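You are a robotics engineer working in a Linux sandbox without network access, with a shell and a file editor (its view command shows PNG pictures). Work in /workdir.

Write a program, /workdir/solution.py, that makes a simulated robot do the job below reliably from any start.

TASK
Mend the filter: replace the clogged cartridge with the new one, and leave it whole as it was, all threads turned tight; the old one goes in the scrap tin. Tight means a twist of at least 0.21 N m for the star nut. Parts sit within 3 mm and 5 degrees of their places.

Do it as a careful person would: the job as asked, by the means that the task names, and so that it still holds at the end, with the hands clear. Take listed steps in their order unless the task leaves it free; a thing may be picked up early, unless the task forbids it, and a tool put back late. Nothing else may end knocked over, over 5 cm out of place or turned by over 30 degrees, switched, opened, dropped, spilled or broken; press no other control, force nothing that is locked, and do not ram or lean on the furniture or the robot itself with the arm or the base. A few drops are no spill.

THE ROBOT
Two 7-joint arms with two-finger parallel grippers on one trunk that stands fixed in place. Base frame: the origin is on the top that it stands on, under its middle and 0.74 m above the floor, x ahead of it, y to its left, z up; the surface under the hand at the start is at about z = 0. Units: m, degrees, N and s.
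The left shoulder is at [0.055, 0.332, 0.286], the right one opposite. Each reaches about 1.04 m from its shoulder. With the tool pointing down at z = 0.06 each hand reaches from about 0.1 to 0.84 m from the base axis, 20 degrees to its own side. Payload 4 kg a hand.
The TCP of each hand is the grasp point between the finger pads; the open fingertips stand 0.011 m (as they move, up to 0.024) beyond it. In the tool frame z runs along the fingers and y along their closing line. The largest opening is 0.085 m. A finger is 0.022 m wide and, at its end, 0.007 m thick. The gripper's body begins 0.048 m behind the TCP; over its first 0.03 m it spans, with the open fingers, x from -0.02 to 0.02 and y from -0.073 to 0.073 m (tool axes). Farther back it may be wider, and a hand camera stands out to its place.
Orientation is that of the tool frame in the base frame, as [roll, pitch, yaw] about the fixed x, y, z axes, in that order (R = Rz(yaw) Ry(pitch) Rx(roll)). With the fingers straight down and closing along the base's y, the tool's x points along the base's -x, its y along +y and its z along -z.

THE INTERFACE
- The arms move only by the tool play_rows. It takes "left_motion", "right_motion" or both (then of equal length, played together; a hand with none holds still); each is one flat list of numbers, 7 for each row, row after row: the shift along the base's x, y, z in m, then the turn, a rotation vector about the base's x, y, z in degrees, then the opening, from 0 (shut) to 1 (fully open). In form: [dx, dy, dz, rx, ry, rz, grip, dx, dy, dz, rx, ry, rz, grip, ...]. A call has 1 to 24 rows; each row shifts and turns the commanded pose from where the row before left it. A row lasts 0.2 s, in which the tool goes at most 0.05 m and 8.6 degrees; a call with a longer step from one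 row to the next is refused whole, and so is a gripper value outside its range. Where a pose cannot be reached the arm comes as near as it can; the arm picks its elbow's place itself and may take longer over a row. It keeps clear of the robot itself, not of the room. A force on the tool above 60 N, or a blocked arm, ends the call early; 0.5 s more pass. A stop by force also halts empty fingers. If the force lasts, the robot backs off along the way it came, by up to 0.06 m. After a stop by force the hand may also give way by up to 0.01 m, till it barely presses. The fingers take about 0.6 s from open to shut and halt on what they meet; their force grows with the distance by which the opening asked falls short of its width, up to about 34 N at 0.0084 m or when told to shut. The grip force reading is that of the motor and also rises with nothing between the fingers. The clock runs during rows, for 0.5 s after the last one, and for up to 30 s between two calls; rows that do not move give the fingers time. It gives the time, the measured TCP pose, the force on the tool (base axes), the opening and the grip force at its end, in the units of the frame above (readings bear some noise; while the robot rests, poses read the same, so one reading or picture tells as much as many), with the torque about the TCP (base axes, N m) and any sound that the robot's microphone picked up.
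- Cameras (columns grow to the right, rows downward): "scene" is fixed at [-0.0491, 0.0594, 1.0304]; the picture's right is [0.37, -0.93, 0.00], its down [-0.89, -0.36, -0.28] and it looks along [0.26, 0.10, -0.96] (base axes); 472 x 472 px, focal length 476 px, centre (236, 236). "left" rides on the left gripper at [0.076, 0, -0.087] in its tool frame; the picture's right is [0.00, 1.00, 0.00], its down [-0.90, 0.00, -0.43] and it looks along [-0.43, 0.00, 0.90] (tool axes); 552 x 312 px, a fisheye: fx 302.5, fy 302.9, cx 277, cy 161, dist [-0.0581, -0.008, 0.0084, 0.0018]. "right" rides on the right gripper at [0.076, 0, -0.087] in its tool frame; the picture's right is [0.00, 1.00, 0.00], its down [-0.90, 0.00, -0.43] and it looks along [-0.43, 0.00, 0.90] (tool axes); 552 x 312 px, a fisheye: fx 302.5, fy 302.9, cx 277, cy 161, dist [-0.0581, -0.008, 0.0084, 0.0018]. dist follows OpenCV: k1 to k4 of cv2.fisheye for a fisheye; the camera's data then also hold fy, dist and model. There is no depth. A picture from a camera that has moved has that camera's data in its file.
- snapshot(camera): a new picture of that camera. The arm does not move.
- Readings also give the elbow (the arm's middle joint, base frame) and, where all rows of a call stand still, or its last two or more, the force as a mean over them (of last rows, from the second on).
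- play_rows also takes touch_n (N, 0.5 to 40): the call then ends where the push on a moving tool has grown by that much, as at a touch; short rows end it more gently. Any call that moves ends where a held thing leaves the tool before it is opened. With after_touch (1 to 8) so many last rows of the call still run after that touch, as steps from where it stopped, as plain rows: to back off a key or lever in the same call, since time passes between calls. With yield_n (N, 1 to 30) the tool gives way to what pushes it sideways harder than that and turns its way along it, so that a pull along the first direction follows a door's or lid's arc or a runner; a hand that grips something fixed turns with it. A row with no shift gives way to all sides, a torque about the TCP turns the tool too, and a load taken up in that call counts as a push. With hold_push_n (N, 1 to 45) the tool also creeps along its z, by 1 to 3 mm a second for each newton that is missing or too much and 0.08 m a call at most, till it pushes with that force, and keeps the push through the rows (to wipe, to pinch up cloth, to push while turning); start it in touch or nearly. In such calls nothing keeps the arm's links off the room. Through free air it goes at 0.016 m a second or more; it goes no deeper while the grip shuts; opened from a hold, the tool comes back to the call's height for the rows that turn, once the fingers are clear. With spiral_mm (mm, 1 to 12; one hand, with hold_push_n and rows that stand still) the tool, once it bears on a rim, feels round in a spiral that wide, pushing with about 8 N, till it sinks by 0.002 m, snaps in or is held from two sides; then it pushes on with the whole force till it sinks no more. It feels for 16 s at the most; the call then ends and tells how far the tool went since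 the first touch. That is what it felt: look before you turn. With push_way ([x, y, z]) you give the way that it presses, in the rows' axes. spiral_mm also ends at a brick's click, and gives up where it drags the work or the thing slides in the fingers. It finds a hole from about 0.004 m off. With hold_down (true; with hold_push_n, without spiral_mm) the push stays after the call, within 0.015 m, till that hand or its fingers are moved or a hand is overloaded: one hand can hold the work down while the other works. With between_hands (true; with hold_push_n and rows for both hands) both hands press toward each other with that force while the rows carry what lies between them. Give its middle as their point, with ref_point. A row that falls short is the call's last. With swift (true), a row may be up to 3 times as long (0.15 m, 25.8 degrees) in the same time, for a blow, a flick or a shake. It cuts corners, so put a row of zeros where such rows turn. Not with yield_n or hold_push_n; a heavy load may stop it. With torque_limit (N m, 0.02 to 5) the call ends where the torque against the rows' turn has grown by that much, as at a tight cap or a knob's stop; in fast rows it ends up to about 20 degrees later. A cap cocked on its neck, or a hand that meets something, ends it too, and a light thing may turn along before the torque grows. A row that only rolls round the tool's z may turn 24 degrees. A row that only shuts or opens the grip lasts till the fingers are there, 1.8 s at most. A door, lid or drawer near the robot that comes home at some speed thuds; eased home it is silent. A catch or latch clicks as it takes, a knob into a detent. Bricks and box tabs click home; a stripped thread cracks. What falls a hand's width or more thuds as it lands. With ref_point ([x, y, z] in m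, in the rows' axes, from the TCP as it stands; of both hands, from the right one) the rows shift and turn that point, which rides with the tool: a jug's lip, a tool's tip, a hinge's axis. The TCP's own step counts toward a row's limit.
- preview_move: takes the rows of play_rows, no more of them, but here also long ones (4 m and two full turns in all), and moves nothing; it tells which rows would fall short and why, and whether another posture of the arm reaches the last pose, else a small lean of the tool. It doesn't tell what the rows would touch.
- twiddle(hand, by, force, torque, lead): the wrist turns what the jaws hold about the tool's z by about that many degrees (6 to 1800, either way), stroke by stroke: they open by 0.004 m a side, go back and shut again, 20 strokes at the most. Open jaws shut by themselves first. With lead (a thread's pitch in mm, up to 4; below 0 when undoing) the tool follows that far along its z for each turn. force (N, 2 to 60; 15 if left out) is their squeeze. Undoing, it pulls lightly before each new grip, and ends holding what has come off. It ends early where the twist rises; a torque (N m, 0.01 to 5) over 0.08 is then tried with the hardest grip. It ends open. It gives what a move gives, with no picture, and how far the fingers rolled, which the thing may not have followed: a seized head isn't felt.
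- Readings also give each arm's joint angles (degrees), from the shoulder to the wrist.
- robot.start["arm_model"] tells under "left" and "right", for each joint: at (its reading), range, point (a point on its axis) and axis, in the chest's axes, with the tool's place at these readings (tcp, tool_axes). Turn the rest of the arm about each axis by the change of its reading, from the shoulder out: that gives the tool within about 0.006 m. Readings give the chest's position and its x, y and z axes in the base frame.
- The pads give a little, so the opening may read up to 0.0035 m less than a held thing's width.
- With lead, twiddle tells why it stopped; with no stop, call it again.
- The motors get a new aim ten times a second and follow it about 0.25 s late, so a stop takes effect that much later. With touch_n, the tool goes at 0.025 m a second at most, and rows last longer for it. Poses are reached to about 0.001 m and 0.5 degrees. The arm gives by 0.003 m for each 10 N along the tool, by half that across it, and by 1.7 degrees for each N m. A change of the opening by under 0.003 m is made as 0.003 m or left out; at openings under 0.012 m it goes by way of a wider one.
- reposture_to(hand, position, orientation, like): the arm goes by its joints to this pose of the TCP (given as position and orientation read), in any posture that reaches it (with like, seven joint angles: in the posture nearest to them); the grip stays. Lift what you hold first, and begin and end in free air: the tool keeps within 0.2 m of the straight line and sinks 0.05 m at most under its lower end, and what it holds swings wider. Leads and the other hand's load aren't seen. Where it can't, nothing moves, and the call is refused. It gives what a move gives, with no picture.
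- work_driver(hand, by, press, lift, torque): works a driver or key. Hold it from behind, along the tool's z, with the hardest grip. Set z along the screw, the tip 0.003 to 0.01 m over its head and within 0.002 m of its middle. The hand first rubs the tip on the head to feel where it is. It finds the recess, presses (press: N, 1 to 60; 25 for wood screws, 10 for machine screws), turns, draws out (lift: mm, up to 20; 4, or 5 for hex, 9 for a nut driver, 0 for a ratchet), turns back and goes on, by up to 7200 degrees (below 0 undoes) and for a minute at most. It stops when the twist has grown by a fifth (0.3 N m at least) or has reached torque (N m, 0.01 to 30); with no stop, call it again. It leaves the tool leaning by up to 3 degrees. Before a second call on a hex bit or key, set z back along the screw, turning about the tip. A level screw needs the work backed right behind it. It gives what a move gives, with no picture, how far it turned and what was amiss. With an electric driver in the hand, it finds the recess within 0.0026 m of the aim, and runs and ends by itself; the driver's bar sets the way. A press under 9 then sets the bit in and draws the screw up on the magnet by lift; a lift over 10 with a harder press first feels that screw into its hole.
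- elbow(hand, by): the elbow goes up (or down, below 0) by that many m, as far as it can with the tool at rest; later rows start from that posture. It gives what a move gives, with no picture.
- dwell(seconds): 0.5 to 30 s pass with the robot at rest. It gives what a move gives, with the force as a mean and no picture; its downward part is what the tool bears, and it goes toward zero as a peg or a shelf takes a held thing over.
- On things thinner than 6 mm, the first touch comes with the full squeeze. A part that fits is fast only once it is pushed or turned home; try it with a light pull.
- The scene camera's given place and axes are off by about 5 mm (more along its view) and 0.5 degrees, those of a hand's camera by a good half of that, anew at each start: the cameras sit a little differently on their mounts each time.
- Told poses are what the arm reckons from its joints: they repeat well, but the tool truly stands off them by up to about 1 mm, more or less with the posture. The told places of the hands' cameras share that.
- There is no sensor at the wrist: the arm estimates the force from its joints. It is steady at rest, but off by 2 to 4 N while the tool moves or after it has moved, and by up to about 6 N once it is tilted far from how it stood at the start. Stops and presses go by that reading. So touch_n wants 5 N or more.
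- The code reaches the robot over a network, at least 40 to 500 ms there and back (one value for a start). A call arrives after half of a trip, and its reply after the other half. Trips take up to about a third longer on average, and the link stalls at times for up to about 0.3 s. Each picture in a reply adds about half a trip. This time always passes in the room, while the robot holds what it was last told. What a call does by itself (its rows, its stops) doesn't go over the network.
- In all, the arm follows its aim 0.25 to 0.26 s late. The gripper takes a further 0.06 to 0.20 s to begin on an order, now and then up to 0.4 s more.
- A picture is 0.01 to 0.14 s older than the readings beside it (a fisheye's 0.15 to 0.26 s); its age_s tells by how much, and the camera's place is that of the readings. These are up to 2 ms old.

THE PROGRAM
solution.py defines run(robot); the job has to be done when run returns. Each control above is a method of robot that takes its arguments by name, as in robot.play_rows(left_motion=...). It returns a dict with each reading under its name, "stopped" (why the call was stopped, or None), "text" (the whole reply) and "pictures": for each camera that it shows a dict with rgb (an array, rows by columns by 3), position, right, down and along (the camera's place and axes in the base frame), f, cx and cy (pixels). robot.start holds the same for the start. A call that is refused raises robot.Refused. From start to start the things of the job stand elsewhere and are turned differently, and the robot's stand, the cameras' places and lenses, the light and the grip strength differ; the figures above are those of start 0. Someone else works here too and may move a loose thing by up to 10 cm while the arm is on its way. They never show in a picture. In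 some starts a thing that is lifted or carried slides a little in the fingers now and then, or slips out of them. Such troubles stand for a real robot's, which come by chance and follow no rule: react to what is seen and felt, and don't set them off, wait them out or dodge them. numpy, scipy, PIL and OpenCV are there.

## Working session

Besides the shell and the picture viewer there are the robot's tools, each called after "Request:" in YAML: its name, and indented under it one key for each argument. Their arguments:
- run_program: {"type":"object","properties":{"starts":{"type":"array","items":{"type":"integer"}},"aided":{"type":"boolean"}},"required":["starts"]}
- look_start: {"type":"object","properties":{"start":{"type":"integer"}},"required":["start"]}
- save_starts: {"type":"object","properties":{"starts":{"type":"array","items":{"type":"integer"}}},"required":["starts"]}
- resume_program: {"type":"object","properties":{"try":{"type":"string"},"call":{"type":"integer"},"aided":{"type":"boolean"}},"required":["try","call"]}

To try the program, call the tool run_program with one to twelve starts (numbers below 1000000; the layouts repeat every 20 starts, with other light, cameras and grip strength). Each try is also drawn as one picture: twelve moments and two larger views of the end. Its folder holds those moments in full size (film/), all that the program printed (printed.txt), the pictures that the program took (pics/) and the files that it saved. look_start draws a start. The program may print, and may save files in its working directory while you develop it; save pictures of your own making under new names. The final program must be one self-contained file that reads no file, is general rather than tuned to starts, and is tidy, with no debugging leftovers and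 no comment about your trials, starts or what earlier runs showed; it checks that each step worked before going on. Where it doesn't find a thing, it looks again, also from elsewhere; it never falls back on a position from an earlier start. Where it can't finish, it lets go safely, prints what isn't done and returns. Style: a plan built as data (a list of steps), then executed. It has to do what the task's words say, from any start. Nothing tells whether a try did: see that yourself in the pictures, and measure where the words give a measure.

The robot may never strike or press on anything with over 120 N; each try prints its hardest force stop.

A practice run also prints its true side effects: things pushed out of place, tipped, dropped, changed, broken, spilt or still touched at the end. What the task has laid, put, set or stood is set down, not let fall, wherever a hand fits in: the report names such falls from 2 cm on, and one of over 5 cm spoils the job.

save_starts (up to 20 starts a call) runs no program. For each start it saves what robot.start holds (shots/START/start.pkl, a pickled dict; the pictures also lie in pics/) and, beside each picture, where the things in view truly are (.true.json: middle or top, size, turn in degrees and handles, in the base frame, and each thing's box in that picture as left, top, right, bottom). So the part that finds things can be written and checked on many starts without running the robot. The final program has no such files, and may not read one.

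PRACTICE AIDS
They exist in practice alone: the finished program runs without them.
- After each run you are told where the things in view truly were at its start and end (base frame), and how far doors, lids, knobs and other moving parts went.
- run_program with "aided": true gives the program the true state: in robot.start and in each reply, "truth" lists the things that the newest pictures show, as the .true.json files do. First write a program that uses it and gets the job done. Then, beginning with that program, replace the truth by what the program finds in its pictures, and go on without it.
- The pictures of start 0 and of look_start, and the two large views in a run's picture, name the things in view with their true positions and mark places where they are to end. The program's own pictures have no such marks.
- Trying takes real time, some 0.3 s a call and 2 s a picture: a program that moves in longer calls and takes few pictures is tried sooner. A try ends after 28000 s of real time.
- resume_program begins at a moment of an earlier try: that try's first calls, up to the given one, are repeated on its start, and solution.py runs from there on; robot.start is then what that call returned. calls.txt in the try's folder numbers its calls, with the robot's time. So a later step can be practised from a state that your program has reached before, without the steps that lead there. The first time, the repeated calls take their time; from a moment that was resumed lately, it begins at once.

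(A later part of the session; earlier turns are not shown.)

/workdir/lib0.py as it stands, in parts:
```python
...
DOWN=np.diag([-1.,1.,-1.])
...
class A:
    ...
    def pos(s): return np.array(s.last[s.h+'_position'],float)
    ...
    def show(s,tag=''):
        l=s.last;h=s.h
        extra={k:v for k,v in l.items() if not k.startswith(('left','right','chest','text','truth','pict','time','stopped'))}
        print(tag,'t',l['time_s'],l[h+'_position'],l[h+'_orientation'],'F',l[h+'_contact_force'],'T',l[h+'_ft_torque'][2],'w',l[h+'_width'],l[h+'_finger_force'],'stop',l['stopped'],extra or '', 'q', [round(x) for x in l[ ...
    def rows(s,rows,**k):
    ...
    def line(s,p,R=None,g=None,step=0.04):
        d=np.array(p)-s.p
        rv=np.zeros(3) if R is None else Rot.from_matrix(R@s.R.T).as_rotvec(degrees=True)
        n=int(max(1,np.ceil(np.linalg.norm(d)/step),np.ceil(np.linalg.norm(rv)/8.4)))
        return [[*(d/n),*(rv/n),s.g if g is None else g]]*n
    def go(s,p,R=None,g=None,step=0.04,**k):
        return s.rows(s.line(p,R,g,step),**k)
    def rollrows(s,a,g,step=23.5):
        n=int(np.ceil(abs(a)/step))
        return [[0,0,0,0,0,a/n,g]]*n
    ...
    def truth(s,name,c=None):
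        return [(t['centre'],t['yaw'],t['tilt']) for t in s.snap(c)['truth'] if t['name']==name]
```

View /workdir/tmp/m.png

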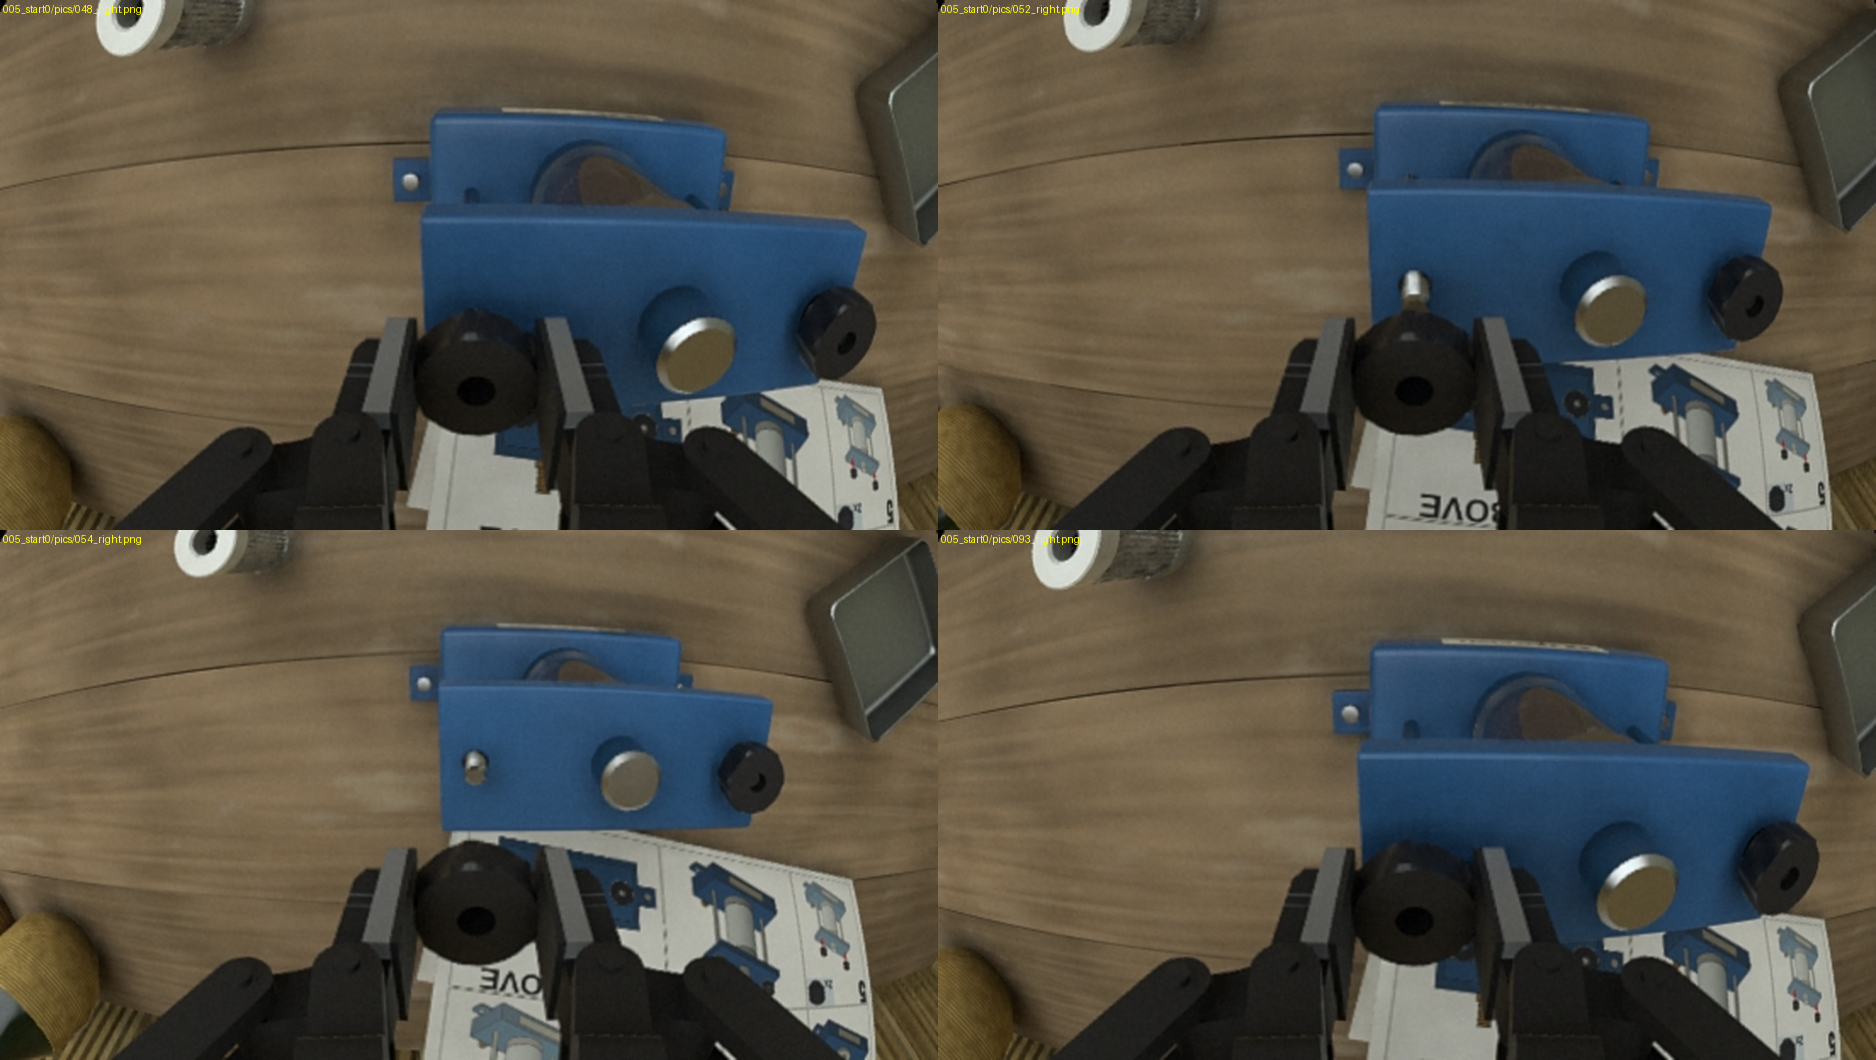

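```bash
cd /workdir; cat > body.py <<'E'
def run(robot):
    a=A(robot,'right'); G=0.5
    n=np.array([0.31,-0.008])
    a.go([0.3105,-0.006,0.197]); a.show('over')
    a.rows([[0,0,0,0,0,0,0]]*2,hold_push_n=8,spiral_mm=5); a.show('spiral'); print(a.last['text'][:300]); print(a.truth('star nut'))
    a.rows([[0,0,0,0,0,0,G]]); a.show('open')
    a.go([*n,0.187],DOWN); print(a.truth('star nut'))
    for i in range(9):
        a.rows([[0,0,0,0,0,0,0]]); a.show('shut')
        a.rows([[0,0,-0.0015,0,0,0,0]]+a.rollrows(-270,0),torque_limit=0.25); a.show('turned %d'%i)
        st=a.last['stopped']
        print(a.truth('star nut'))
        if st: break
        z=a.pos()[2]
        a.rows([[0,0,0,0,0,0,G]]+a.line([*n,z],g=G)+a.rollrows(270,G))
    a.rows([[0,0,0,0,0,0,G]]); a.show('open')
    a.rows([[0,0,0,0,0,0,0]]); a.show('shut')
    for i in range(12):
        a.rows([[0,0,0,0,0,-3,0]]); a.show('tight'); print(a.truth('star nut'), a.last.get('sound'))
E
cat lib0.py body.py > solution.py
```

```text
(no output)
```

Request:
resume_program:
  try: "005_start0"
  call: 40
  aided: true

```text
start 0: the program ran to its end; ended at 156 s after 35 calls; force stops 0; side effects: flt nut1 is still touched; picture: runs/006_start0/film.png
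truly, at the start (base frame, m): new cartridge middle [0.204, -0.147, 0.049], turned -167.0 degrees; clear sleeve middle [0.31, 0.05, 0.087], turned -90.0 degrees; filter head middle [0.31, 0.05, 0.155], turned -90.0 degrees; star nut middle [0.31, 0.108, 0.163], turned -90.0 degrees; star nut middle [0.31, -0.008, 0.163], turned -90.0 degrees; clogged cartridge middle [0.31, 0.05, 0.087], turned -90.0 degrees; flt scrap top [0.232, 0.348, 0.004], turned -53.0 degrees; wine filter leaflet middle [0.535, 0.167, 0.133], turned -103.0 degrees; scrap tin middle [0.232, 0.348, 0.02], turned -53.0 degrees
truly, at the end (base frame, m): new cartridge middle [0.204, -0.147, 0.049], turned -167.0 degrees; clear sleeve middle [0.31, 0.05, 0.087], turned -90.0 degrees; filter head middle [0.31, 0.05, 0.156], turned -90.0 degrees; star nut middle [0.31, 0.108, 0.163], turned -90.0 degrees; star nut middle [0.31, -0.008, 0.17], turned 92.0 degrees; clogged cartridge middle [0.31, 0.05, 0.087], turned -90.0 degrees; flt scrap top [0.232, 0.348, 0.004], turned -53.0 degrees; wine filter leaflet middle [0.535, 0.167, 0.133], turned -103.0 degrees; scrap tin middle [0.232, 0.348, 0.02], turned -53.0 degrees
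, -59, 103, 32, 63, 35]
[([0.31, 0.108, 0.163], -90.0, 0), ([0.31, -0.008, 0.17], 124.0, 0)] None
tight t 137.7 [0.3099, -0.0083, 0.1864] [-179.7, 0.0, 115.9] F [-1.0, 0.6, 1.1] T 0.25 w 0.0296 33.9 stop None  q [13, 34, -58, 103, 32, 62, 33]
[([0.31, 0.108, 0.163], -90.0, 0), ([0.31, -0.008, 0.17], 122.0, 0)] None
tight t 139.5 [0.3099, -0.0083, 0.1864] [-179.7, 0.0, 112.6] F [-0.1, -0.7, 0.3] T 0.15 w 0.0296 33.8 stop None  q [14, 33, -57, 103, 31, 62, 30]
[([0.31, 0.108, 0.163], -90.0, 0), ([0.31, -0.008, 0.17], 118.0, 0)] None
tight t 141.2 [0.3098, -0.0083, 0.1864] [-179.7, 0.0, 109.5] F [-0.1, -1.3, 0.9] T 0.1 w 0.0296 33.8 stop None  q [14, 33, -56, 103, 30, 62, 28]
[([0.31, 0.108, 0.163], -90.0, 0), ([0.31, -0.008, 0.17], 115.0, 0)] None
tight t 143.0 [0.3098, -0.0083, 0.1863] [-179.7, 0.0, 106.8] F [0.0, -0.5, 0.9] T 0.23 w 0.0296 33.6 stop None  q [14, 32, -56, 103, 30, 61, 26]
[([0.31, 0.108, 0.163], -90.0, 0), ([0.31, -0.008, 0.17], 112.0, 0)] None
tight t 144.7 [0.3098, -0.0084, 0.1863] [-179.7, 0.0, 103.8] F [-0.1, -0.2, 0.9] T 0.21 w 0.0296 34.1 stop None  q [15, 32, -55, 103, 29, 61, 23]
[([0.31, 0.108, 0.163], -90.0, 0), ([0.31, -0.008, 0.17], 110.0, 0)] None
tight t 146.4 [0.3098, -0.0084, 0.1863] [-179.7, 0.0, 100.8] F [-0.1, 0.8, 1.1] T 0.33 w 0.0296 33.5 stop None  q [15, 32, -54, 103, 29, 61, 21]
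[([0.31, 0.108, 0.163], -90.0, 0), ([0.31, -0.008, 0.17], 107.0, 0)] None
tight t 148.2 [0.3097, -0.0084, 0.1863] [-179.7, 0.0, 97.8] F [0.1, 1.2, 1.6] T 0.32 w 0.0296 34.0 stop None  q [16, 31, -53, 103, 28, 60, 18]
[([0.31, 0.108, 0.163], -90.0, 0), ([0.31, -0.008, 0.17], 104.0, 0)] None
tight t 149.9 [0.3097, -0.0084, 0.1863] [-179.7, 0.0, 94.7] F [0.1, -0.6, -0.3] T 0.26 w 0.0296 34.2 stop None  q [16, 31, -52, 103, 28, 60, 16]
[([0.31, 0.108, 0.163], -90.0, 0), ([0.31, -0.008, 0.17], 101.0, 0)] None
tight t 151.6 [0.3096, -0.0084, 0.1863] [-179.7, 0.0, 91.5] F [-0.8, -0.9, 0.3] T 0.24 w 0.0296 33.4 stop None  q [17, 30, -51, 103, 27, 60, 13]
[([0.31, 0.108, 0.163], -90.0, 0), ([0.31, -0.008, 0.17], 97.0, 0)] None
tight t 153.3 [0.3096, -0.0084, 0.1863] [-179.7, 0.0, 88.9] F [-0.9, 0.2, 0.8] T 0.23 w 0.0296 33.6 stop None  q [17, 30, -51, 103, 26, 60, 11]
[([0.31, 0.108, 0.163], -90.0, 0), ([0.31, -0.008, 0.17], 95.0, 0)] None
tight t 155.0 [0.3096, -0.0084, 0.1863] [-179.7, 0.0, 85.7] F [0.8, 0.1, 2.3] T 0.26 w 0.0296 33.7 stop None  q [18, 30, -50, 103, 26, 59, 9]
[([0.31, 0.108, 0.163], -90.0, 0), ([0.31, -0.008, 0.17], 92.0, 0)] None
```

```bash
cd /workdir; sed -n 33,44p runs/005_start0/calls.txt; cat $(ls -d runs/* | tail -1)/printed.txt | sed 's/ q \[.*//;s/(\[0.31, 0.108, 0.163\], -90.0, 0), //'; tail -2 $(ls -d runs/* | tail -1)/calls.txt 
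```

```text
33 108.2 s snapshot
34 110.2 s play_rows
35 112.0 s play_rows
36 112.3 s snapshot
37 113.8 s play_rows
38 114.2 s snapshot
39 115.7 s play_rows
40 116.1 s snapshot
41 118.2 s play_rows
42 120.9 s play_rows
43 121.3 s snapshot
44 122.6 s play_rows
over t 118.1 [0.311, -0.0057, 0.1961] [179.9, 0.0, 179.9] F [0.5, -0.4, 1.3] T 0.25 w 0.0296 33.6 stop None 
spiral t 123.0 [0.3081, -0.0077, 0.1877] [-179.7, -0.1, 180.0] F [-0.4, 0.0, 3.1] T 0.1 w 0.0296 33.8 stop stopped in row 2 (right hand): it sank and bears again, or is held from two sides; the commanded pose is now the measured one {'the right tool went since the first touch': [-0.0028, -0.0018, -0.0068]}
time_s: 123.0
left_position: [0.3505, 0.4494, 0.4]
left_orientation: [-180.0, 0.1, -179.9]
left_contact_force: [-2.4, -1.1, 1.6]
left_mean force: [-2.41, -0.96, 1.49]
left_ft_torque: [0.03, -0.39, 0.09]
left_width: 0.0853
left_finger_force: 0.0
left_joint angles: [-88.6, 29.5, -105.8, 88.1, 28.7, 99
[([0.31, -0.008, 0.17], -175.0, 0)]
open t 125.1 [0.3081, -0.0077, 0.1877] [-179.7, -0.1, 180.0] F [-0.8, 0.4, 2.1] T 0.09 w 0.0423 0.2 stop None 
[([0.31, -0.008, 0.17], -174.0, 0)]
shut t 128.8 [0.3103, -0.0078, 0.1866] [-179.7, -0.1, 180.0] F [0.9, 2.1, 2.8] T 0.12 w 0.0296 34.3 stop None 
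turned 0 t 130.8 [0.31, -0.0084, 0.1862] [-179.7, 0.0, 121.1] F [-0.4, -0.2, 0.9] T 0.21 w 0.0296 34.1 stop stopped in row 5 (right hand): the torque grew by the amount asked; the commanded pose is now the measured one 
[([0.31, -0.008, 0.17], 127.0, 0)]
open t 132.9 [0.31, -0.0084, 0.1862] [-179.7, 0.0, 121.5] F [-0.7, -0.3, 0.3] T 0.25 w 0.0423 0.0 stop None 
shut t 134.9 [0.31, -0.0084, 0.1862] [-179.7, 0.0, 121.4] F [-0.8, -0.3, 0.6] T 0.26 w 0.0296 33.4 stop None 
tight t 136.0 [0.3099, -0.0083, 0.1864] [-179.7, 0.0, 118.6] F [0.7, 0.1, -0.2] T 0.32 w 0.0296 33.5 stop None 
[([0.31, -0.008, 0.17], 124.0, 0)] None
tight t 137.7 [0.3099, -0.0083, 0.1864] [-179.7, 0.0, 115.9] F [-1.0, 0.6, 1.1] T 0.25 w 0.0296 33.9 stop None 
[([0.31, -0.008, 0.17], 122.0, 0)] None
tight t 139.5 [0.3099, -0.0083, 0.1864] [-179.7, 0.0, 112.6] F [-0.1, -0.7, 0.3] T 0.15 w 0.0296 33.8 stop None 
[([0.31, -0.008, 0.17], 118.0, 0)] None
tight t 141.2 [0.3098, -0.0083, 0.1864] [-179.7, 0.0, 109.5] F [-0.1, -1.3, 0.9] T 0.1 w 0.0296 33.8 stop None 
[([0.31, -0.008, 0.17], 115.0, 0)] None
tight t 143.0 [0.3098, -0.0083, 0.1863] [-179.7, 0.0, 106.8] F [0.0, -0.5, 0.9] T 0.23 w 0.0296 33.6 stop None 
[([0.31, -0.008, 0.17], 112.0, 0)] None
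tight t 144.7 [0.3098, -0.0084, 0.1863] [-179.7, 0.0, 103.8] F [-0.1, -0.2, 0.9] T 0.21 w 0.0296 34.1 stop None 
[([0.31, -0.008, 0.17], 110.0, 0)] None
tight t 146.4 [0.3098, -0.0084, 0.1863] [-179.7, 0.0, 100.8] F [-0.1, 0.8, 1.1] T 0.33 w 0.0296 33.5 stop None 
[([0.31, -0.008, 0.17], 107.0, 0)] None
tight t 148.2 [0.3097, -0.0084, 0.1863] [-179.7, 0.0, 97.8] F [0.1, 1.2, 1.6] T 0.32 w 0.0296 34.0 stop None 
[([0.31, -0.008, 0.17], 104.0, 0)] None
tight t 149.9 [0.3097, -0.0084, 0.1863] [-179.7, 0.0, 94.7] F [0.1, -0.6, -0.3] T 0.26 w 0.0296 34.2 stop None 
[([0.31, -0.008, 0.17], 101.0, 0)] None
tight t 151.6 [0.3096, -0.0084, 0.1863] [-179.7, 0.0, 91.5] F [-0.8, -0.9, 0.3] T 0.24 w 0.0296 33.4 stop None 
[([0.31, -0.008, 0.17], 97.0, 0)] None
tight t 153.3 [0.3096, -0.0084, 0.1863] [-179.7, 0.0, 88.9] F [-0.9, 0.2, 0.8] T 0.23 w 0.0296 33.6 stop None 
[([0.31, -0.008, 0.17], 95.0, 0)] None
tight t 155.0 [0.3096, -0.0084, 0.1863] [-179.7, 0.0, 85.7] F [0.8, 0.1, 2.3] T 0.26 w 0.0296 33.7 stop None 
[([0.31, -0.008, 0.17], 92.0, 0)] None
74 155.0 s play_rows
75 155.4 s snapshot
```

```bash
cd /workdir; cat > body.py <<'E'
def run(robot):
    a=A(robot,'right'); G=0.5
    n=np.array([0.31,-0.008])
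    a.go([0.3105,-0.006,0.197]); a.show('over')
    a.rows([[0,0,0,0,0,0,0]]*2,hold_push_n=8,spiral_mm=5); a.show('spiral')
    a.rows([[0,0,0,0,0,0,G]]); a.show('open')
    a.go([*n,0.187],DOWN)
    for i in range(7):
        a.rows([[0,0,0,0,0,0,0]]); a.show('shut')
        a.rows([[0,0,-0.0015,0,0,0,0]]+a.rollrows(-270,0),torque_limit=0.45); a.show('turned %d'%i)
        st=a.last['stopped']
        print(a.truth('star nut'))
        z=a.pos()[2]
        a.rows([[0,0,0,0,0,0,G]]+a.line([*n,z],g=G)+a.rollrows(270,G))
        if st: break
    a.rows([[0,0,0,0,0,0,0]]); a.show('shut')
    for i in range(26):
        a.rows([[0,0,0,0,0,-10,0]]); a.show('tight'); print(a.truth('star nut'), a.last.get('sound'))
E
cat lib0.py body.py > solution.py
```

```text
(no output)
```

Request:
resume_program:
  try: "005_start0"
  call: 40
  aided: true

```text
start 0: the program ran to its end; ended at 259 s after 85 calls; force stops 0; side effects: flt head is still touched; flt nut1 is still touched; picture: runs/007_start0/film.png
truly, at the start (base frame, m): new cartridge middle [0.204, -0.147, 0.049], turned -167.0 degrees; clear sleeve middle [0.31, 0.05, 0.087], turned -90.0 degrees; filter head middle [0.31, 0.05, 0.155], turned -90.0 degrees; star nut middle [0.31, 0.108, 0.163], turned -90.0 degrees; star nut middle [0.31, -0.008, 0.163], turned -90.0 degrees; clogged cartridge middle [0.31, 0.05, 0.087], turned -90.0 degrees; flt scrap top [0.232, 0.348, 0.004], turned -53.0 degrees; wine filter leaflet middle [0.535, 0.167, 0.133], turned -103.0 degrees; scrap tin middle [0.232, 0.348, 0.02], turned -53.0 degrees
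truly, at the end (base frame, m): new cartridge middle [0.204, -0.147, 0.049], turned -167.0 degrees; clear sleeve middle [0.31, 0.05, 0.087], turned -90.0 degrees; filter head middle [0.31, 0.05, 0.156], turned -91.0 degrees; star nut middle [0.31, 0.108, 0.163], turned -87.0 degrees; star nut middle [0.31, -0.008, 0.163], turned -158.0 degrees; clogged cartridge middle [0.31, 0.05, 0.087], turned -90.0 degrees; flt scrap top [0.232, 0.348, 0.004], turned -53.0 degrees; wine filter leaflet middle [0.535, 0.167, 0.133], turned -103.0 degrees; scrap tin middle [0.232, 0.348, 0.02], turned -53.0 degrees
-59]
[([0.31, 0.108, 0.163], -88.0, 0), ([0.31, -0.008, 0.163], -49.0, 0)] None
tight t 240.7 [0.3099, -0.0077, 0.1776] [179.9, 0.0, 19.9] F [1.9, 3.7, -0.1] T 0.13 w 0.0291 33.2 stop None  q [12, 36, -61, 104, 35, 62, -66]
[([0.31, 0.108, 0.163], -88.0, 0), ([0.31, -0.008, 0.163], -58.0, 0)] None
tight t 242.4 [0.31, -0.0078, 0.1776] [180.0, 0.1, 9.8] F [2.4, 2.3, 0.6] T 0.23 w 0.0291 34.0 stop None  q [14, 34, -58, 104, 33, 61, -74]
[([0.31, 0.108, 0.163], -88.0, 0), ([0.31, -0.008, 0.163], -68.0, 0)] None
tight t 244.2 [0.3099, -0.0078, 0.1776] [-180.0, 0.1, 0.1] F [2.1, 3.2, 0.7] T 0.25 w 0.0291 33.6 stop None  q [14, 33, -56, 104, 32, 60, -83]
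[([0.31, 0.108, 0.163], -87.0, 0), ([0.31, -0.008, 0.163], -78.0, 0)] None
tight t 245.9 [0.3099, -0.0079, 0.1776] [-180.0, 0.1, -10.1] F [2.4, 3.5, 1.1] T 0.32 w 0.0291 33.9 stop None  q [16, 32, -53, 104, 29, 59, -91]
[([0.31, 0.108, 0.163], -87.0, 0), ([0.31, -0.008, 0.163], -88.0, 0)] None
tight t 247.6 [0.3099, -0.0079, 0.1776] [-180.0, 0.0, -20.0] F [4.3, 2.5, -0.2] T 0.29 w 0.0291 33.9 stop None  q [18, 31, -50, 104, 27, 58, -99]
[([0.31, 0.108, 0.163], -87.0, 0), ([0.31, -0.008, 0.163], -98.0, 0)] None
tight t 249.3 [0.3099, -0.008, 0.1777] [179.9, 0.0, -29.9] F [3.5, 3.9, 0.0] T 0.31 w 0.0291 33.6 stop None  q [19, 30, -48, 104, 26, 58, -108]
[([0.31, 0.108, 0.163], -87.0, 0), ([0.31, -0.008, 0.163], -108.0, 0)] None
tight t 251.0 [0.3099, -0.008, 0.1776] [179.9, 0.0, -40.2] F [2.3, 1.7, 2.0] T 0.43 w 0.0291 33.5 stop None  q [21, 29, -45, 104, 24, 57, -116]
[([0.31, 0.108, 0.163], -87.0, 0), ([0.31, -0.008, 0.163], -118.0, 0)] None
tight t 252.7 [0.3098, -0.0081, 0.1776] [179.9, 0.0, -49.9] F [2.5, 1.5, 1.4] T 0.36 w 0.0291 34.1 stop None  q [22, 28, -42, 104, 22, 56, -124]
[([0.31, 0.108, 0.163], -87.0, 0), ([0.31, -0.008, 0.163], -128.0, 0)] None
tight t 254.3 [0.3098, -0.0081, 0.1776] [-180.0, 0.0, -59.9] F [2.9, 2.6, 1.0] T 0.21 w 0.0291 33.8 stop None  q [24, 27, -39, 104, 20, 56, -132]
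[([0.31, 0.108, 0.163], -87.0, 0), ([0.31, -0.008, 0.163], -138.0, 0)] None
tight t 256.2 [0.3097, -0.0081, 0.1776] [-180.0, 0.0, -70.1] F [2.9, 1.7, 0.4] T 0.19 w 0.0291 34.0 stop None  q [25, 27, -38, 104, 20, 56, -141]
[([0.31, 0.108, 0.163], -87.0, 0), ([0.31, -0.008, 0.163], -148.0, 0)] None
tight t 257.9 [0.3097, -0.0081, 0.1776] [-180.0, 0.0, -79.9] F [3.1, 1.3, 1.2] T 0.39 w 0.0291 34.1 stop None  q [27, 26, -35, 104, 18, 55, -149]
[([0.31, 0.108, 0.163], -87.0, 0), ([0.31, -0.008, 0.163], -158.0, 0)] None
```

```bash
cd /workdir; cat $(ls -d runs/* | tail -1)/printed.txt | sed 's/ q \[.*//;s/(\[0.31, 0.108, 0.163\], -90.0, 0), //'; tail -2 $(ls -d runs/* | tail -1)/calls.txt 
```

```text
over t 118.2 [0.3106, -0.0056, 0.1971] [179.9, 0.0, 179.9] F [0.6, -0.8, 1.0] T 0.3 w 0.0296 33.9 stop None 
spiral t 122.8 [0.3083, -0.0079, 0.1876] [179.9, 0.1, 179.9] F [-0.5, 0.7, 0.7] T 0.16 w 0.0296 33.8 stop stopped in row 2 (right hand): it sank and bears again, or is held from two sides; the commanded pose is now the measured one {'the right tool went since the first touch': [-0.0026, -0.0024, -0.0066]}
open t 124.1 [0.3083, -0.0079, 0.1876] [179.9, 0.1, 179.9] F [-0.5, -0.4, 0.7] T 0.11 w 0.0423 0.1 stop None 
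shut t 127.2 [0.3104, -0.0079, 0.1869] [179.9, 0.1, 179.9] F [1.6, 1.6, 1.1] T 0.1 w 0.0296 34.4 stop None 
turned 0 t 133.7 [0.31, -0.0073, 0.1854] [-179.9, 0.3, -89.8] F [-1.0, 2.6, 1.2] T 0.16 w 0.0296 34.1 stop None 
[([0.31, -0.008, 0.17], -84.0, 0)]
shut t 141.7 [0.3093, -0.008, 0.1848] [179.8, 0.1, -179.9] F [-0.6, 0.3, 1.4] T 0.19 w 0.0296 33.9 stop None 
turned 1 t 146.0 [0.3098, -0.0084, 0.1837] [-179.9, 0.0, -90.4] F [2.9, -1.0, 1.1] T 0.22 w 0.0296 33.6 stop None 
[([0.31, -0.008, 0.169], 7.0, 0)]
shut t 153.9 [0.3094, -0.008, 0.1833] [180.0, -0.1, 179.8] F [-0.1, 1.3, 0.6] T 0.18 w 0.0296 33.6 stop None 
turned 2 t 158.2 [0.3098, -0.0081, 0.1822] [-179.9, 0.1, -90.2] F [2.3, -1.0, 1.3] T 0.26 w 0.0296 33.5 stop None 
[([0.31, -0.008, 0.168], 98.0, 0)]
shut t 165.4 [0.3094, -0.0079, 0.1819] [179.8, 0.3, 179.8] F [1.7, 1.5, 1.5] T 0.16 w 0.0296 34.1 stop None 
turned 3 t 169.7 [0.31, -0.0082, 0.1807] [-179.9, 0.3, -90.3] F [3.8, -2.3, 1.2] T 0.19 w 0.0296 33.7 stop None 
[([0.31, -0.008, 0.167], -172.0, 0)]
shut t 177.0 [0.3087, -0.0078, 0.1806] [179.7, 0.2, -179.9] F [-0.9, -0.3, 1.0] T 0.26 w 0.0296 34.2 stop None 
turned 4 t 181.3 [0.3098, -0.0085, 0.1795] [-179.8, 0.1, -90.4] F [2.9, -3.4, 1.8] T 0.38 w 0.0296 33.4 stop None 
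[([0.31, -0.008, 0.166], -81.0, 0)]
shut t 189.4 [0.309, -0.0079, 0.1792] [179.7, 0.1, -179.8] F [0.3, -0.2, 1.1] T 0.25 w 0.0296 33.7 stop None 
turned 5 t 193.8 [0.3098, -0.0086, 0.178] [-179.8, 0.3, -90.2] F [2.3, -3.8, 0.8] T 0.24 w 0.0296 33.1 stop None 
[([0.31, -0.008, 0.165], 9.0, 0)]
shut t 201.5 [0.3093, -0.0081, 0.1779] [179.9, 0.0, -179.9] F [0.5, 0.7, 1.9] T 0.2 w 0.0296 33.9 stop None 
turned 6 t 206.8 [0.31, -0.0087, 0.1776] [-179.9, 0.1, -90.3] F [0.3, -1.1, 3.6] T 0.23 w 0.0291 33.7 stop None 
[([0.31, 0.108, 0.163], -89.0, 0), ([0.31, -0.008, 0.164], 101.0, 0)]
shut t 213.8 [0.309, -0.0079, 0.1776] [179.8, 0.1, -179.9] F [0.0, 0.4, 1.9] T 0.28 w 0.0291 33.9 stop None 
tight t 214.9 [0.309, -0.0078, 0.1775] [179.8, 0.0, 170.1] F [-0.4, -0.3, 2.6] T 0.35 w 0.0291 33.6 stop None 
[([0.31, 0.108, 0.163], -89.0, 0), ([0.31, -0.008, 0.164], 91.0, 0)] None
tight t 216.7 [0.3091, -0.0076, 0.1776] [180.0, 0.0, 160.3] F [0.6, 0.4, 0.2] T 0.18 w 0.0291 33.4 stop None 
[([0.31, 0.108, 0.163], -88.0, 0), ([0.31, -0.008, 0.164], 81.0, 0)] None
tight t 218.4 [0.3091, -0.0075, 0.1776] [180.0, -0.1, 150.2] F [0.1, 1.9, 3.6] T 0.21 w 0.0291 33.7 stop None 
[([0.31, 0.108, 0.163], -88.0, 0), ([0.31, -0.008, 0.164], 71.0, 0)] None
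tight t 220.1 [0.3092, -0.0075, 0.1775] [180.0, -0.1, 140.0] F [0.2, 5.2, -0.4] T 0.27 w 0.0291 33.9 stop None 
[([0.31, 0.108, 0.163], -88.0, 0), ([0.31, -0.008, 0.164], 61.0, 0)] None
tight t 221.8 [0.3093, -0.0074, 0.1775] [180.0, 0.0, 130.1] F [2.6, 2.8, 1.2] T 0.19 w 0.0291 33.4 stop None 
[([0.31, 0.108, 0.163], -88.0, 0), ([0.31, -0.008, 0.164], 51.0, 0)] None
tight t 223.5 [0.3094, -0.0074, 0.1775] [-180.0, 0.0, 120.0] F [1.8, 4.4, 0.5] T 0.24 w 0.0291 34.2 stop None 
[([0.31, 0.108, 0.163], -88.0, 0), ([0.31, -0.008, 0.164], 41.0, 0)] None
tight t 225.2 [0.3095, -0.0073, 0.1776] [-180.0, 0.0, 109.9] F [1.3, 4.7, 0.2] T 0.27 w 0.0291 33.7 stop None 
[([0.31, 0.108, 0.163], -88.0, 0), ([0.31, -0.008, 0.164], 31.0, 0)] None
tight t 226.9 [0.3096, -0.0073, 0.1776] [-180.0, 0.0, 99.9] F [2.5, 3.8, -0.1] T 0.36 w 0.0291 33.5 stop None 
[([0.31, 0.108, 0.163], -88.0, 0), ([0.31, -0.008, 0.164], 21.0, 0)] None
tight t 228.6 [0.3096, -0.0074, 0.1776] [180.0, 0.0, 90.3] F [1.7, 3.6, 1.5] T 0.42 w 0.0291 33.8 stop None 
[([0.31, 0.108, 0.163], -88.0, 0), ([0.31, -0.008, 0.164], 11.0, 0)] None
tight t 230.4 [0.3097, -0.0074, 0.1776] [-180.0, 0.0, 80.3] F [1.8, 4.9, -0.3] T 0.23 w 0.0291 34.0 stop None 
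[([0.31, 0.108, 0.163], -88.0, 0), ([0.31, -0.008, 0.164], 2.0, 0)] None
tight t 232.1 [0.3098, -0.0074, 0.1776] [-180.0, 0.1, 70.0] F [3.3, 2.1, 1.0] T -0.01 w 0.0291 34.3 stop None 
[([0.31, 0.108, 0.163], -88.0, 0), ([0.31, -0.008, 0.164], -9.0, 0)] None
tight t 233.8 [0.3099, -0.0075, 0.1776] [180.0, 0.0, 60.2] F [2.8, 2.8, 0.1] T 0.28 w 0.0291 33.3 stop None 
[([0.31, 0.108, 0.163], -88.0, 0), ([0.31, -0.008, 0.164], -19.0, 0)] None
tight t 235.5 [0.3099, -0.0075, 0.1776] [179.9, 0.1, 50.0] F [4.0, 1.8, 1.7] T 0.32 w 0.0291 33.7 stop None 
[([0.31, 0.108, 0.163], -88.0, 0), ([0.31, -0.008, 0.163], -29.0, 0)] None
tight t 237.2 [0.3099, -0.0076, 0.1776] [180.0, 0.1, 40.0] F [2.8, 0.6, 1.6] T 0.15 w 0.0291 34.0 stop None 
[([0.31, 0.108, 0.163], -88.0, 0), ([0.31, -0.008, 0.163], -38.0, 0)] None
tight t 238.9 [0.3099, -0.0077, 0.1776] [180.0, 0.1, 29.8] F [2.5, 4.6, -0.4] T 0.2 w 0.0291 33.8 stop None 
[([0.31, 0.108, 0.163], -88.0, 0), ([0.31, -0.008, 0.163], -49.0, 0)] None
tight t 240.7 [0.3099, -0.0077, 0.1776] [179.9, 0.0, 19.9] F [1.9, 3.7, -0.1] T 0.13 w 0.0291 33.2 stop None 
[([0.31, 0.108, 0.163], -88.0, 0), ([0.31, -0.008, 0.163], -58.0, 0)] None
tight t 242.4 [0.31, -0.0078, 0.1776] [180.0, 0.1, 9.8] F [2.4, 2.3, 0.6] T 0.23 w 0.0291 34.0 stop None 
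[([0.31, 0.108, 0.163], -88.0, 0), ([0.31, -0.008, 0.163], -68.0, 0)] None
tight t 244.2 [0.3099, -0.0078, 0.1776] [-180.0, 0.1, 0.1] F [2.1, 3.2, 0.7] T 0.25 w 0.0291 33.6 stop None 
[([0.31, 0.108, 0.163], -87.0, 0), ([0.31, -0.008, 0.163], -78.0, 0)] None
tight t 245.9 [0.3099, -0.0079, 0.1776] [-180.0, 0.1, -10.1] F [2.4, 3.5, 1.1] T 0.32 w 0.0291 33.9 stop None 
[([0.31, 0.108, 0.163], -87.0, 0), ([0.31, -0.008, 0.163], -88.0, 0)] None
tight t 247.6 [0.3099, -0.0079, 0.1776] [-180.0, 0.0, -20.0] F [4.3, 2.5, -0.2] T 0.29 w 0.0291 33.9 stop None 
[([0.31, 0.108, 0.163], -87.0, 0), ([0.31, -0.008, 0.163], -98.0, 0)] None
tight t 249.3 [0.3099, -0.008, 0.1777] [179.9, 0.0, -29.9] F [3.5, 3.9, 0.0] T 0.31 w 0.0291 33.6 stop None 
[([0.31, 0.108, 0.163], -87.0, 0), ([0.31, -0.008, 0.163], -108.0, 0)] None
tight t 251.0 [0.3099, -0.008, 0.1776] [179.9, 0.0, -40.2] F [2.3, 1.7, 2.0] T 0.43 w 0.0291 33.5 stop None 
[([0.31, 0.108, 0.163], -87.0, 0), ([0.31, -0.008, 0.163], -118.0, 0)] None
tight t 252.7 [0.3098, -0.0081, 0.1776] [179.9, 0.0, -49.9] F [2.5, 1.5, 1.4] T 0.36 w 0.0291 34.1 stop None 
[([0.31, 0.108, 0.163], -87.0, 0), ([0.31, -0.008, 0.163], -128.0, 0)] None
tight t 254.3 [0.3098, -0.0081, 0.1776] [-180.0, 0.0, -59.9] F [2.9, 2.6, 1.0] T 0.21 w 0.0291 33.8 stop None 
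[([0.31, 0.108, 0.163], -87.0, 0), ([0.31, -0.008, 0.163], -138.0, 0)] None
tight t 256.2 [0.3097, -0.0081, 0.1776] [-180.0, 0.0, -70.1] F [2.9, 1.7, 0.4] T 0.19 w 0.0291 34.0 stop None 
[([0.31, 0.108, 0.163], -87.0, 0), ([0.31, -0.008, 0.163], -148.0, 0)] None
tight t 257.9 [0.3097, -0.0081, 0.1776] [-180.0, 0.0, -79.9] F [3.1, 1.3, 1.2] T 0.39 w 0.0291 34.1 stop None 
[([0.31, 0.108, 0.163], -87.0, 0), ([0.31, -0.008, 0.163], -158.0, 0)] None
124 257.9 s play_rows
125 258.3 s snapshot
```

```bash
cd /workdir; cat > body.py <<'E'
def run(robot):
    a=A(robot,'right'); G=0.5
    n=np.array([0.31,-0.008])
    a.rows([[0,0,0,0,0,0,G]]+a.line([*n,0.183],g=G)+a.rollrows(260,G)); a.show('back')
    a.go([*n,a.p[2]+0.1805-a.pos()[2]]); 
    a.rows([[0,0,0,0,0,0,0]]); a.show('shut')
    for i in range(26):
        a.rows([[0,0,0,0,0,-10,0]]); a.show('tight'); print(a.truth('star nut'), a.last.get('sound'))
E
cat lib0.py body.py > solution.py
```

```text
(no output)
```

Request:
resume_program:
  try: "007_start0"
  call: 124
  aided: true

```text
start 0: the program ran to its end; ended at 313 s after 55 calls; force stops 0; side effects: flt nut1 is still touched; picture: runs/008_start0/film.png
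truly, at the start (base frame, m): new cartridge middle [0.204, -0.147, 0.049], turned -167.0 degrees; clear sleeve middle [0.31, 0.05, 0.087], turned -90.0 degrees; filter head middle [0.31, 0.05, 0.155], turned -90.0 degrees; star nut middle [0.31, 0.108, 0.163], turned -90.0 degrees; star nut middle [0.31, -0.008, 0.163], turned -90.0 degrees; clogged cartridge middle [0.31, 0.05, 0.087], turned -90.0 degrees; flt scrap top [0.232, 0.348, 0.004], turned -53.0 degrees; wine filter leaflet middle [0.535, 0.167, 0.133], turned -103.0 degrees; scrap tin middle [0.232, 0.348, 0.02], turned -53.0 degrees
truly, at the end (base frame, m): new cartridge middle [0.204, -0.147, 0.049], turned -167.0 degrees; clear sleeve middle [0.31, 0.05, 0.087], turned -90.0 degrees; filter head middle [0.31, 0.05, 0.155], turned -91.0 degrees; star nut middle [0.31, 0.108, 0.163], turned -87.0 degrees; star nut middle [0.31, -0.008, 0.163], turned 164.0 degrees; clogged cartridge middle [0.31, 0.05, 0.087], turned -90.0 degrees; flt scrap top [0.232, 0.348, 0.004], turned -53.0 degrees; wine filter leaflet middle [0.535, 0.167, 0.133], turned -103.0 degrees; scrap tin middle [0.232, 0.348, 0.02], turned -53.0 degrees
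9]
[([0.31, 0.108, 0.163], -87.0, 0), ([0.31, -0.008, 0.163], 167.0, 0)] None
tight t 294.8 [0.3106, -0.0076, 0.18] [-179.8, -0.2, 20.6] F [2.7, 0.4, -3.1] T 0.59 w 0.0291 33.7 stop None  q [11, 36, -63, 104, 37, 63, -67]
[([0.31, 0.108, 0.163], -87.0, 0), ([0.31, -0.008, 0.163], 166.0, 0)] None
tight t 296.5 [0.3092, -0.008, 0.18] [-180.0, 0.3, 10.9] F [-0.4, -1.4, -3.6] T 0.55 w 0.03 33.9 stop None  q [12, 35, -60, 103, 34, 62, -74]
[([0.31, 0.108, 0.163], -87.0, 0), ([0.31, -0.008, 0.163], 166.0, 0)] None
tight t 298.2 [0.3103, -0.008, 0.1801] [179.8, -0.1, 0.4] F [0.6, 0.0, -3.3] T 0.58 w 0.0296 34.1 stop None  q [14, 34, -58, 104, 33, 62, -84]
[([0.31, 0.108, 0.163], -87.0, 0), ([0.31, -0.008, 0.163], 166.0, 0)] None
tight t 299.9 [0.3087, -0.0076, 0.18] [179.7, 0.0, -8.8] F [-0.1, -1.2, -3.0] T 0.78 w 0.0296 34.1 stop None  q [15, 33, -56, 104, 31, 61, -91]
[([0.31, 0.108, 0.163], -87.0, 0), ([0.31, -0.008, 0.163], 166.0, 0)] None
tight t 301.6 [0.3107, -0.0083, 0.18] [179.9, -0.3, -19.7] F [0.6, -2.4, -3.8] T 0.54 w 0.0296 33.5 stop None  q [17, 31, -52, 104, 29, 59, -100]
[([0.31, 0.108, 0.163], -87.0, 0), ([0.31, -0.008, 0.163], 166.0, 0)] None
tight t 303.3 [0.3094, -0.0076, 0.1801] [179.6, 0.2, -29.2] F [-2.3, -3.3, -1.7] T 0.61 w 0.0296 33.5 stop None  q [18, 31, -51, 103, 27, 59, -108]
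[([0.31, 0.108, 0.163], -87.0, 0), ([0.31, -0.008, 0.163], 166.0, 0)] None
tight t 305.0 [0.3096, -0.0078, 0.1799] [179.9, 0.0, -39.4] F [0.0, -0.7, -3.9] T 0.55 w 0.03 34.1 stop None  q [19, 30, -47, 104, 25, 58, -116]
[([0.31, 0.108, 0.163], -87.0, 0), ([0.31, -0.008, 0.163], 165.0, 0)] None
tight t 306.7 [0.3097, -0.0078, 0.18] [180.0, 0.0, -49.0] F [0.8, -0.9, -3.4] T 0.76 w 0.0291 33.7 stop None  q [21, 28, -44, 104, 23, 57, -124]
[([0.31, 0.108, 0.163], -87.0, 0), ([0.31, -0.008, 0.163], 165.0, 0)] None
tight t 308.4 [0.3101, -0.0086, 0.18] [179.9, -0.1, -59.5] F [1.4, -3.1, -2.5] T 0.46 w 0.03 33.8 stop None  q [23, 28, -41, 104, 21, 57, -132]
[([0.31, 0.108, 0.163], -87.0, 0), ([0.31, -0.008, 0.163], 165.0, 0)] None
tight t 310.1 [0.3091, -0.0067, 0.1798] [179.8, 0.3, -69.6] F [2.2, 0.4, -4.1] T 0.49 w 0.0296 33.7 stop None  q [24, 27, -40, 104, 20, 56, -141]
[([0.31, 0.108, 0.163], -87.0, 0), ([0.31, -0.008, 0.163], 165.0, 0)] None
tight t 311.8 [0.3097, -0.0082, 0.1797] [-180.0, -0.2, -79.1] F [-0.2, -2.0, -2.5] T 0.66 w 0.0296 33.4 stop None  q [26, 26, -36, 104, 19, 56, -150]
[([0.31, 0.108, 0.163], -87.0, 0), ([0.31, -0.008, 0.163], 164.0, 0)] None
```

```bash
cd /workdir; cat $(ls -d runs/* | tail -1)/printed.txt | sed 's/ q \[.*//;s/\[0.31, 0.108, 0.163\], //' | paste - - | cut -c1-260; tail -2 $(ls -d runs/* | tail -1)/calls.txt 
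```

```text
back t 263.3 [0.3095, -0.0076, 0.1821] [179.7, -0.1, -179.5] F [-0.1, -0.4, -0.2] T 0.26 w 0.0432 0.1 stop None 	shut t 266.3 [0.3096, -0.008, 0.181] [179.8, -0.1, -179.8] F [-0.4, 0.1, -0.1] T 0.23 w 0.03 34.3 stop None 
tight t 267.5 [0.3096, -0.0078, 0.1809] [179.9, -0.1, 170.3] F [0.5, -1.1, 1.8] T 0.42 w 0.03 33.5 stop None 	[(-87.0, 0), ([0.31, -0.008, 0.163], -168.0, 0)] None
tight t 269.2 [0.3096, -0.0078, 0.1808] [179.9, -0.1, 160.6] F [0.4, 0.3, 3.1] T 0.59 w 0.03 33.7 stop None 	[(-87.0, 0), ([0.31, -0.008, 0.163], -178.0, 0)] None
tight t 271.6 [0.3095, -0.0076, 0.1804] [180.0, -0.1, 150.6] F [-0.4, -0.3, 1.3] T 0.28 w 0.03 33.9 stop None 	[(-87.0, 0), ([0.31, -0.008, 0.163], 176.0, 0)] None
tight t 273.4 [0.3091, -0.0073, 0.1802] [180.0, -0.2, 141.1] F [-1.1, 1.2, 1.3] T 0.65 w 0.0291 34.0 stop None 	[(-87.0, 0), ([0.31, -0.008, 0.163], 175.0, 0)] None
tight t 275.0 [0.3095, -0.0076, 0.18] [-180.0, -0.4, 130.8] F [-1.8, 2.3, 1.9] T 0.67 w 0.0296 33.5 stop None 	[(-87.0, 0), ([0.31, -0.008, 0.163], 170.0, 0)] None
tight t 277.5 [0.31, -0.0083, 0.1796] [-179.8, 0.2, 120.1] F [0.9, -1.5, -2.3] T 0.33 w 0.0296 34.3 stop None 	[(-87.0, 0), ([0.31, -0.008, 0.163], 170.0, 0)] None
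tight t 279.2 [0.3091, -0.0065, 0.1798] [-179.8, 0.0, 110.8] F [0.2, 1.3, -4.1] T 0.54 w 0.0296 33.8 stop None 	[(-87.0, 0), ([0.31, -0.008, 0.163], 170.0, 0)] None
tight t 280.9 [0.3097, -0.008, 0.1798] [-179.8, -0.1, 100.9] F [-1.9, -1.0, -2.2] T 0.54 w 0.03 33.8 stop None 	[(-87.0, 0), ([0.31, -0.008, 0.163], 169.0, 0)] None
tight t 282.7 [0.3098, -0.0063, 0.1799] [-179.9, -0.1, 90.9] F [0.0, 2.4, -2.8] T 0.56 w 0.0291 33.5 stop None 	[(-87.0, 0), ([0.31, -0.008, 0.163], 169.0, 0)] None
tight t 284.4 [0.3099, -0.0083, 0.18] [-179.9, 0.1, 80.6] F [-0.5, -1.1, -3.1] T 0.55 w 0.03 33.3 stop None 	[(-87.0, 0), ([0.31, -0.008, 0.163], 168.0, 0)] None
tight t 286.2 [0.3101, -0.0067, 0.1797] [179.9, -0.1, 70.3] F [0.3, 1.4, -5.4] T 0.27 w 0.0296 33.9 stop None 	[(-87.0, 0), ([0.31, -0.008, 0.163], 168.0, 0)] None
tight t 288.0 [0.3094, -0.0081, 0.1802] [179.9, -0.1, 60.9] F [-0.3, 1.9, -3.8] T 0.66 w 0.0296 33.5 stop None 	[(-87.0, 0), ([0.31, -0.008, 0.163], 168.0, 0)] None
tight t 289.7 [0.3094, -0.008, 0.1798] [-179.9, 0.1, 50.6] F [-1.5, -1.8, -2.5] T 0.45 w 0.0296 34.0 stop None 	[(-87.0, 0), ([0.31, -0.008, 0.163], 168.0, 0)] None
tight t 291.4 [0.3098, -0.0077, 0.1802] [-179.8, 0.0, 40.9] F [1.0, 0.2, -3.4] T 0.67 w 0.0296 33.2 stop None 	[(-87.0, 0), ([0.31, -0.008, 0.163], 167.0, 0)] None
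tight t 293.1 [0.3089, -0.0082, 0.1801] [-179.9, 0.2, 30.7] F [-1.5, -1.1, -3.7] T 0.56 w 0.03 33.2 stop None 	[(-87.0, 0), ([0.31, -0.008, 0.163], 167.0, 0)] None
tight t 294.8 [0.3106, -0.0076, 0.18] [-179.8, -0.2, 20.6] F [2.7, 0.4, -3.1] T 0.59 w 0.0291 33.7 stop None 	[(-87.0, 0), ([0.31, -0.008, 0.163], 166.0, 0)] None
tight t 296.5 [0.3092, -0.008, 0.18] [-180.0, 0.3, 10.9] F [-0.4, -1.4, -3.6] T 0.55 w 0.03 33.9 stop None 	[(-87.0, 0), ([0.31, -0.008, 0.163], 166.0, 0)] None
tight t 298.2 [0.3103, -0.008, 0.1801] [179.8, -0.1, 0.4] F [0.6, 0.0, -3.3] T 0.58 w 0.0296 34.1 stop None 	[(-87.0, 0), ([0.31, -0.008, 0.163], 166.0, 0)] None
tight t 299.9 [0.3087, -0.0076, 0.18] [179.7, 0.0, -8.8] F [-0.1, -1.2, -3.0] T 0.78 w 0.0296 34.1 stop None 	[(-87.0, 0), ([0.31, -0.008, 0.163], 166.0, 0)] None
tight t 301.6 [0.3107, -0.0083, 0.18] [179.9, -0.3, -19.7] F [0.6, -2.4, -3.8] T 0.54 w 0.0296 33.5 stop None 	[(-87.0, 0), ([0.31, -0.008, 0.163], 166.0, 0)] None
tight t 303.3 [0.3094, -0.0076, 0.1801] [179.6, 0.2, -29.2] F [-2.3, -3.3, -1.7] T 0.61 w 0.0296 33.5 stop None 	[(-87.0, 0), ([0.31, -0.008, 0.163], 166.0, 0)] None
tight t 305.0 [0.3096, -0.0078, 0.1799] [179.9, 0.0, -39.4] F [0.0, -0.7, -3.9] T 0.55 w 0.03 34.1 stop None 	[(-87.0, 0), ([0.31, -0.008, 0.163], 165.0, 0)] None
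tight t 306.7 [0.3097, -0.0078, 0.18] [180.0, 0.0, -49.0] F [0.8, -0.9, -3.4] T 0.76 w 0.0291 33.7 stop None 	[(-87.0, 0), ([0.31, -0.008, 0.163], 165.0, 0)] None
tight t 308.4 [0.3101, -0.0086, 0.18] [179.9, -0.1, -59.5] F [1.4, -3.1, -2.5] T 0.46 w 0.03 33.8 stop None 	[(-87.0, 0), ([0.31, -0.008, 0.163], 165.0, 0)] None
tight t 310.1 [0.3091, -0.0067, 0.1798] [179.8, 0.3, -69.6] F [2.2, 0.4, -4.1] T 0.49 w 0.0296 33.7 stop None 	[(-87.0, 0), ([0.31, -0.008, 0.163], 165.0, 0)] None
tight t 311.8 [0.3097, -0.0082, 0.1797] [-180.0, -0.2, -79.1] F [-0.2, -2.0, -2.5] T 0.66 w 0.0296 33.4 stop None 	[(-87.0, 0), ([0.31, -0.008, 0.163], 164.0, 0)] None
178 311.8 s play_rows
179 312.1 s snapshot
```

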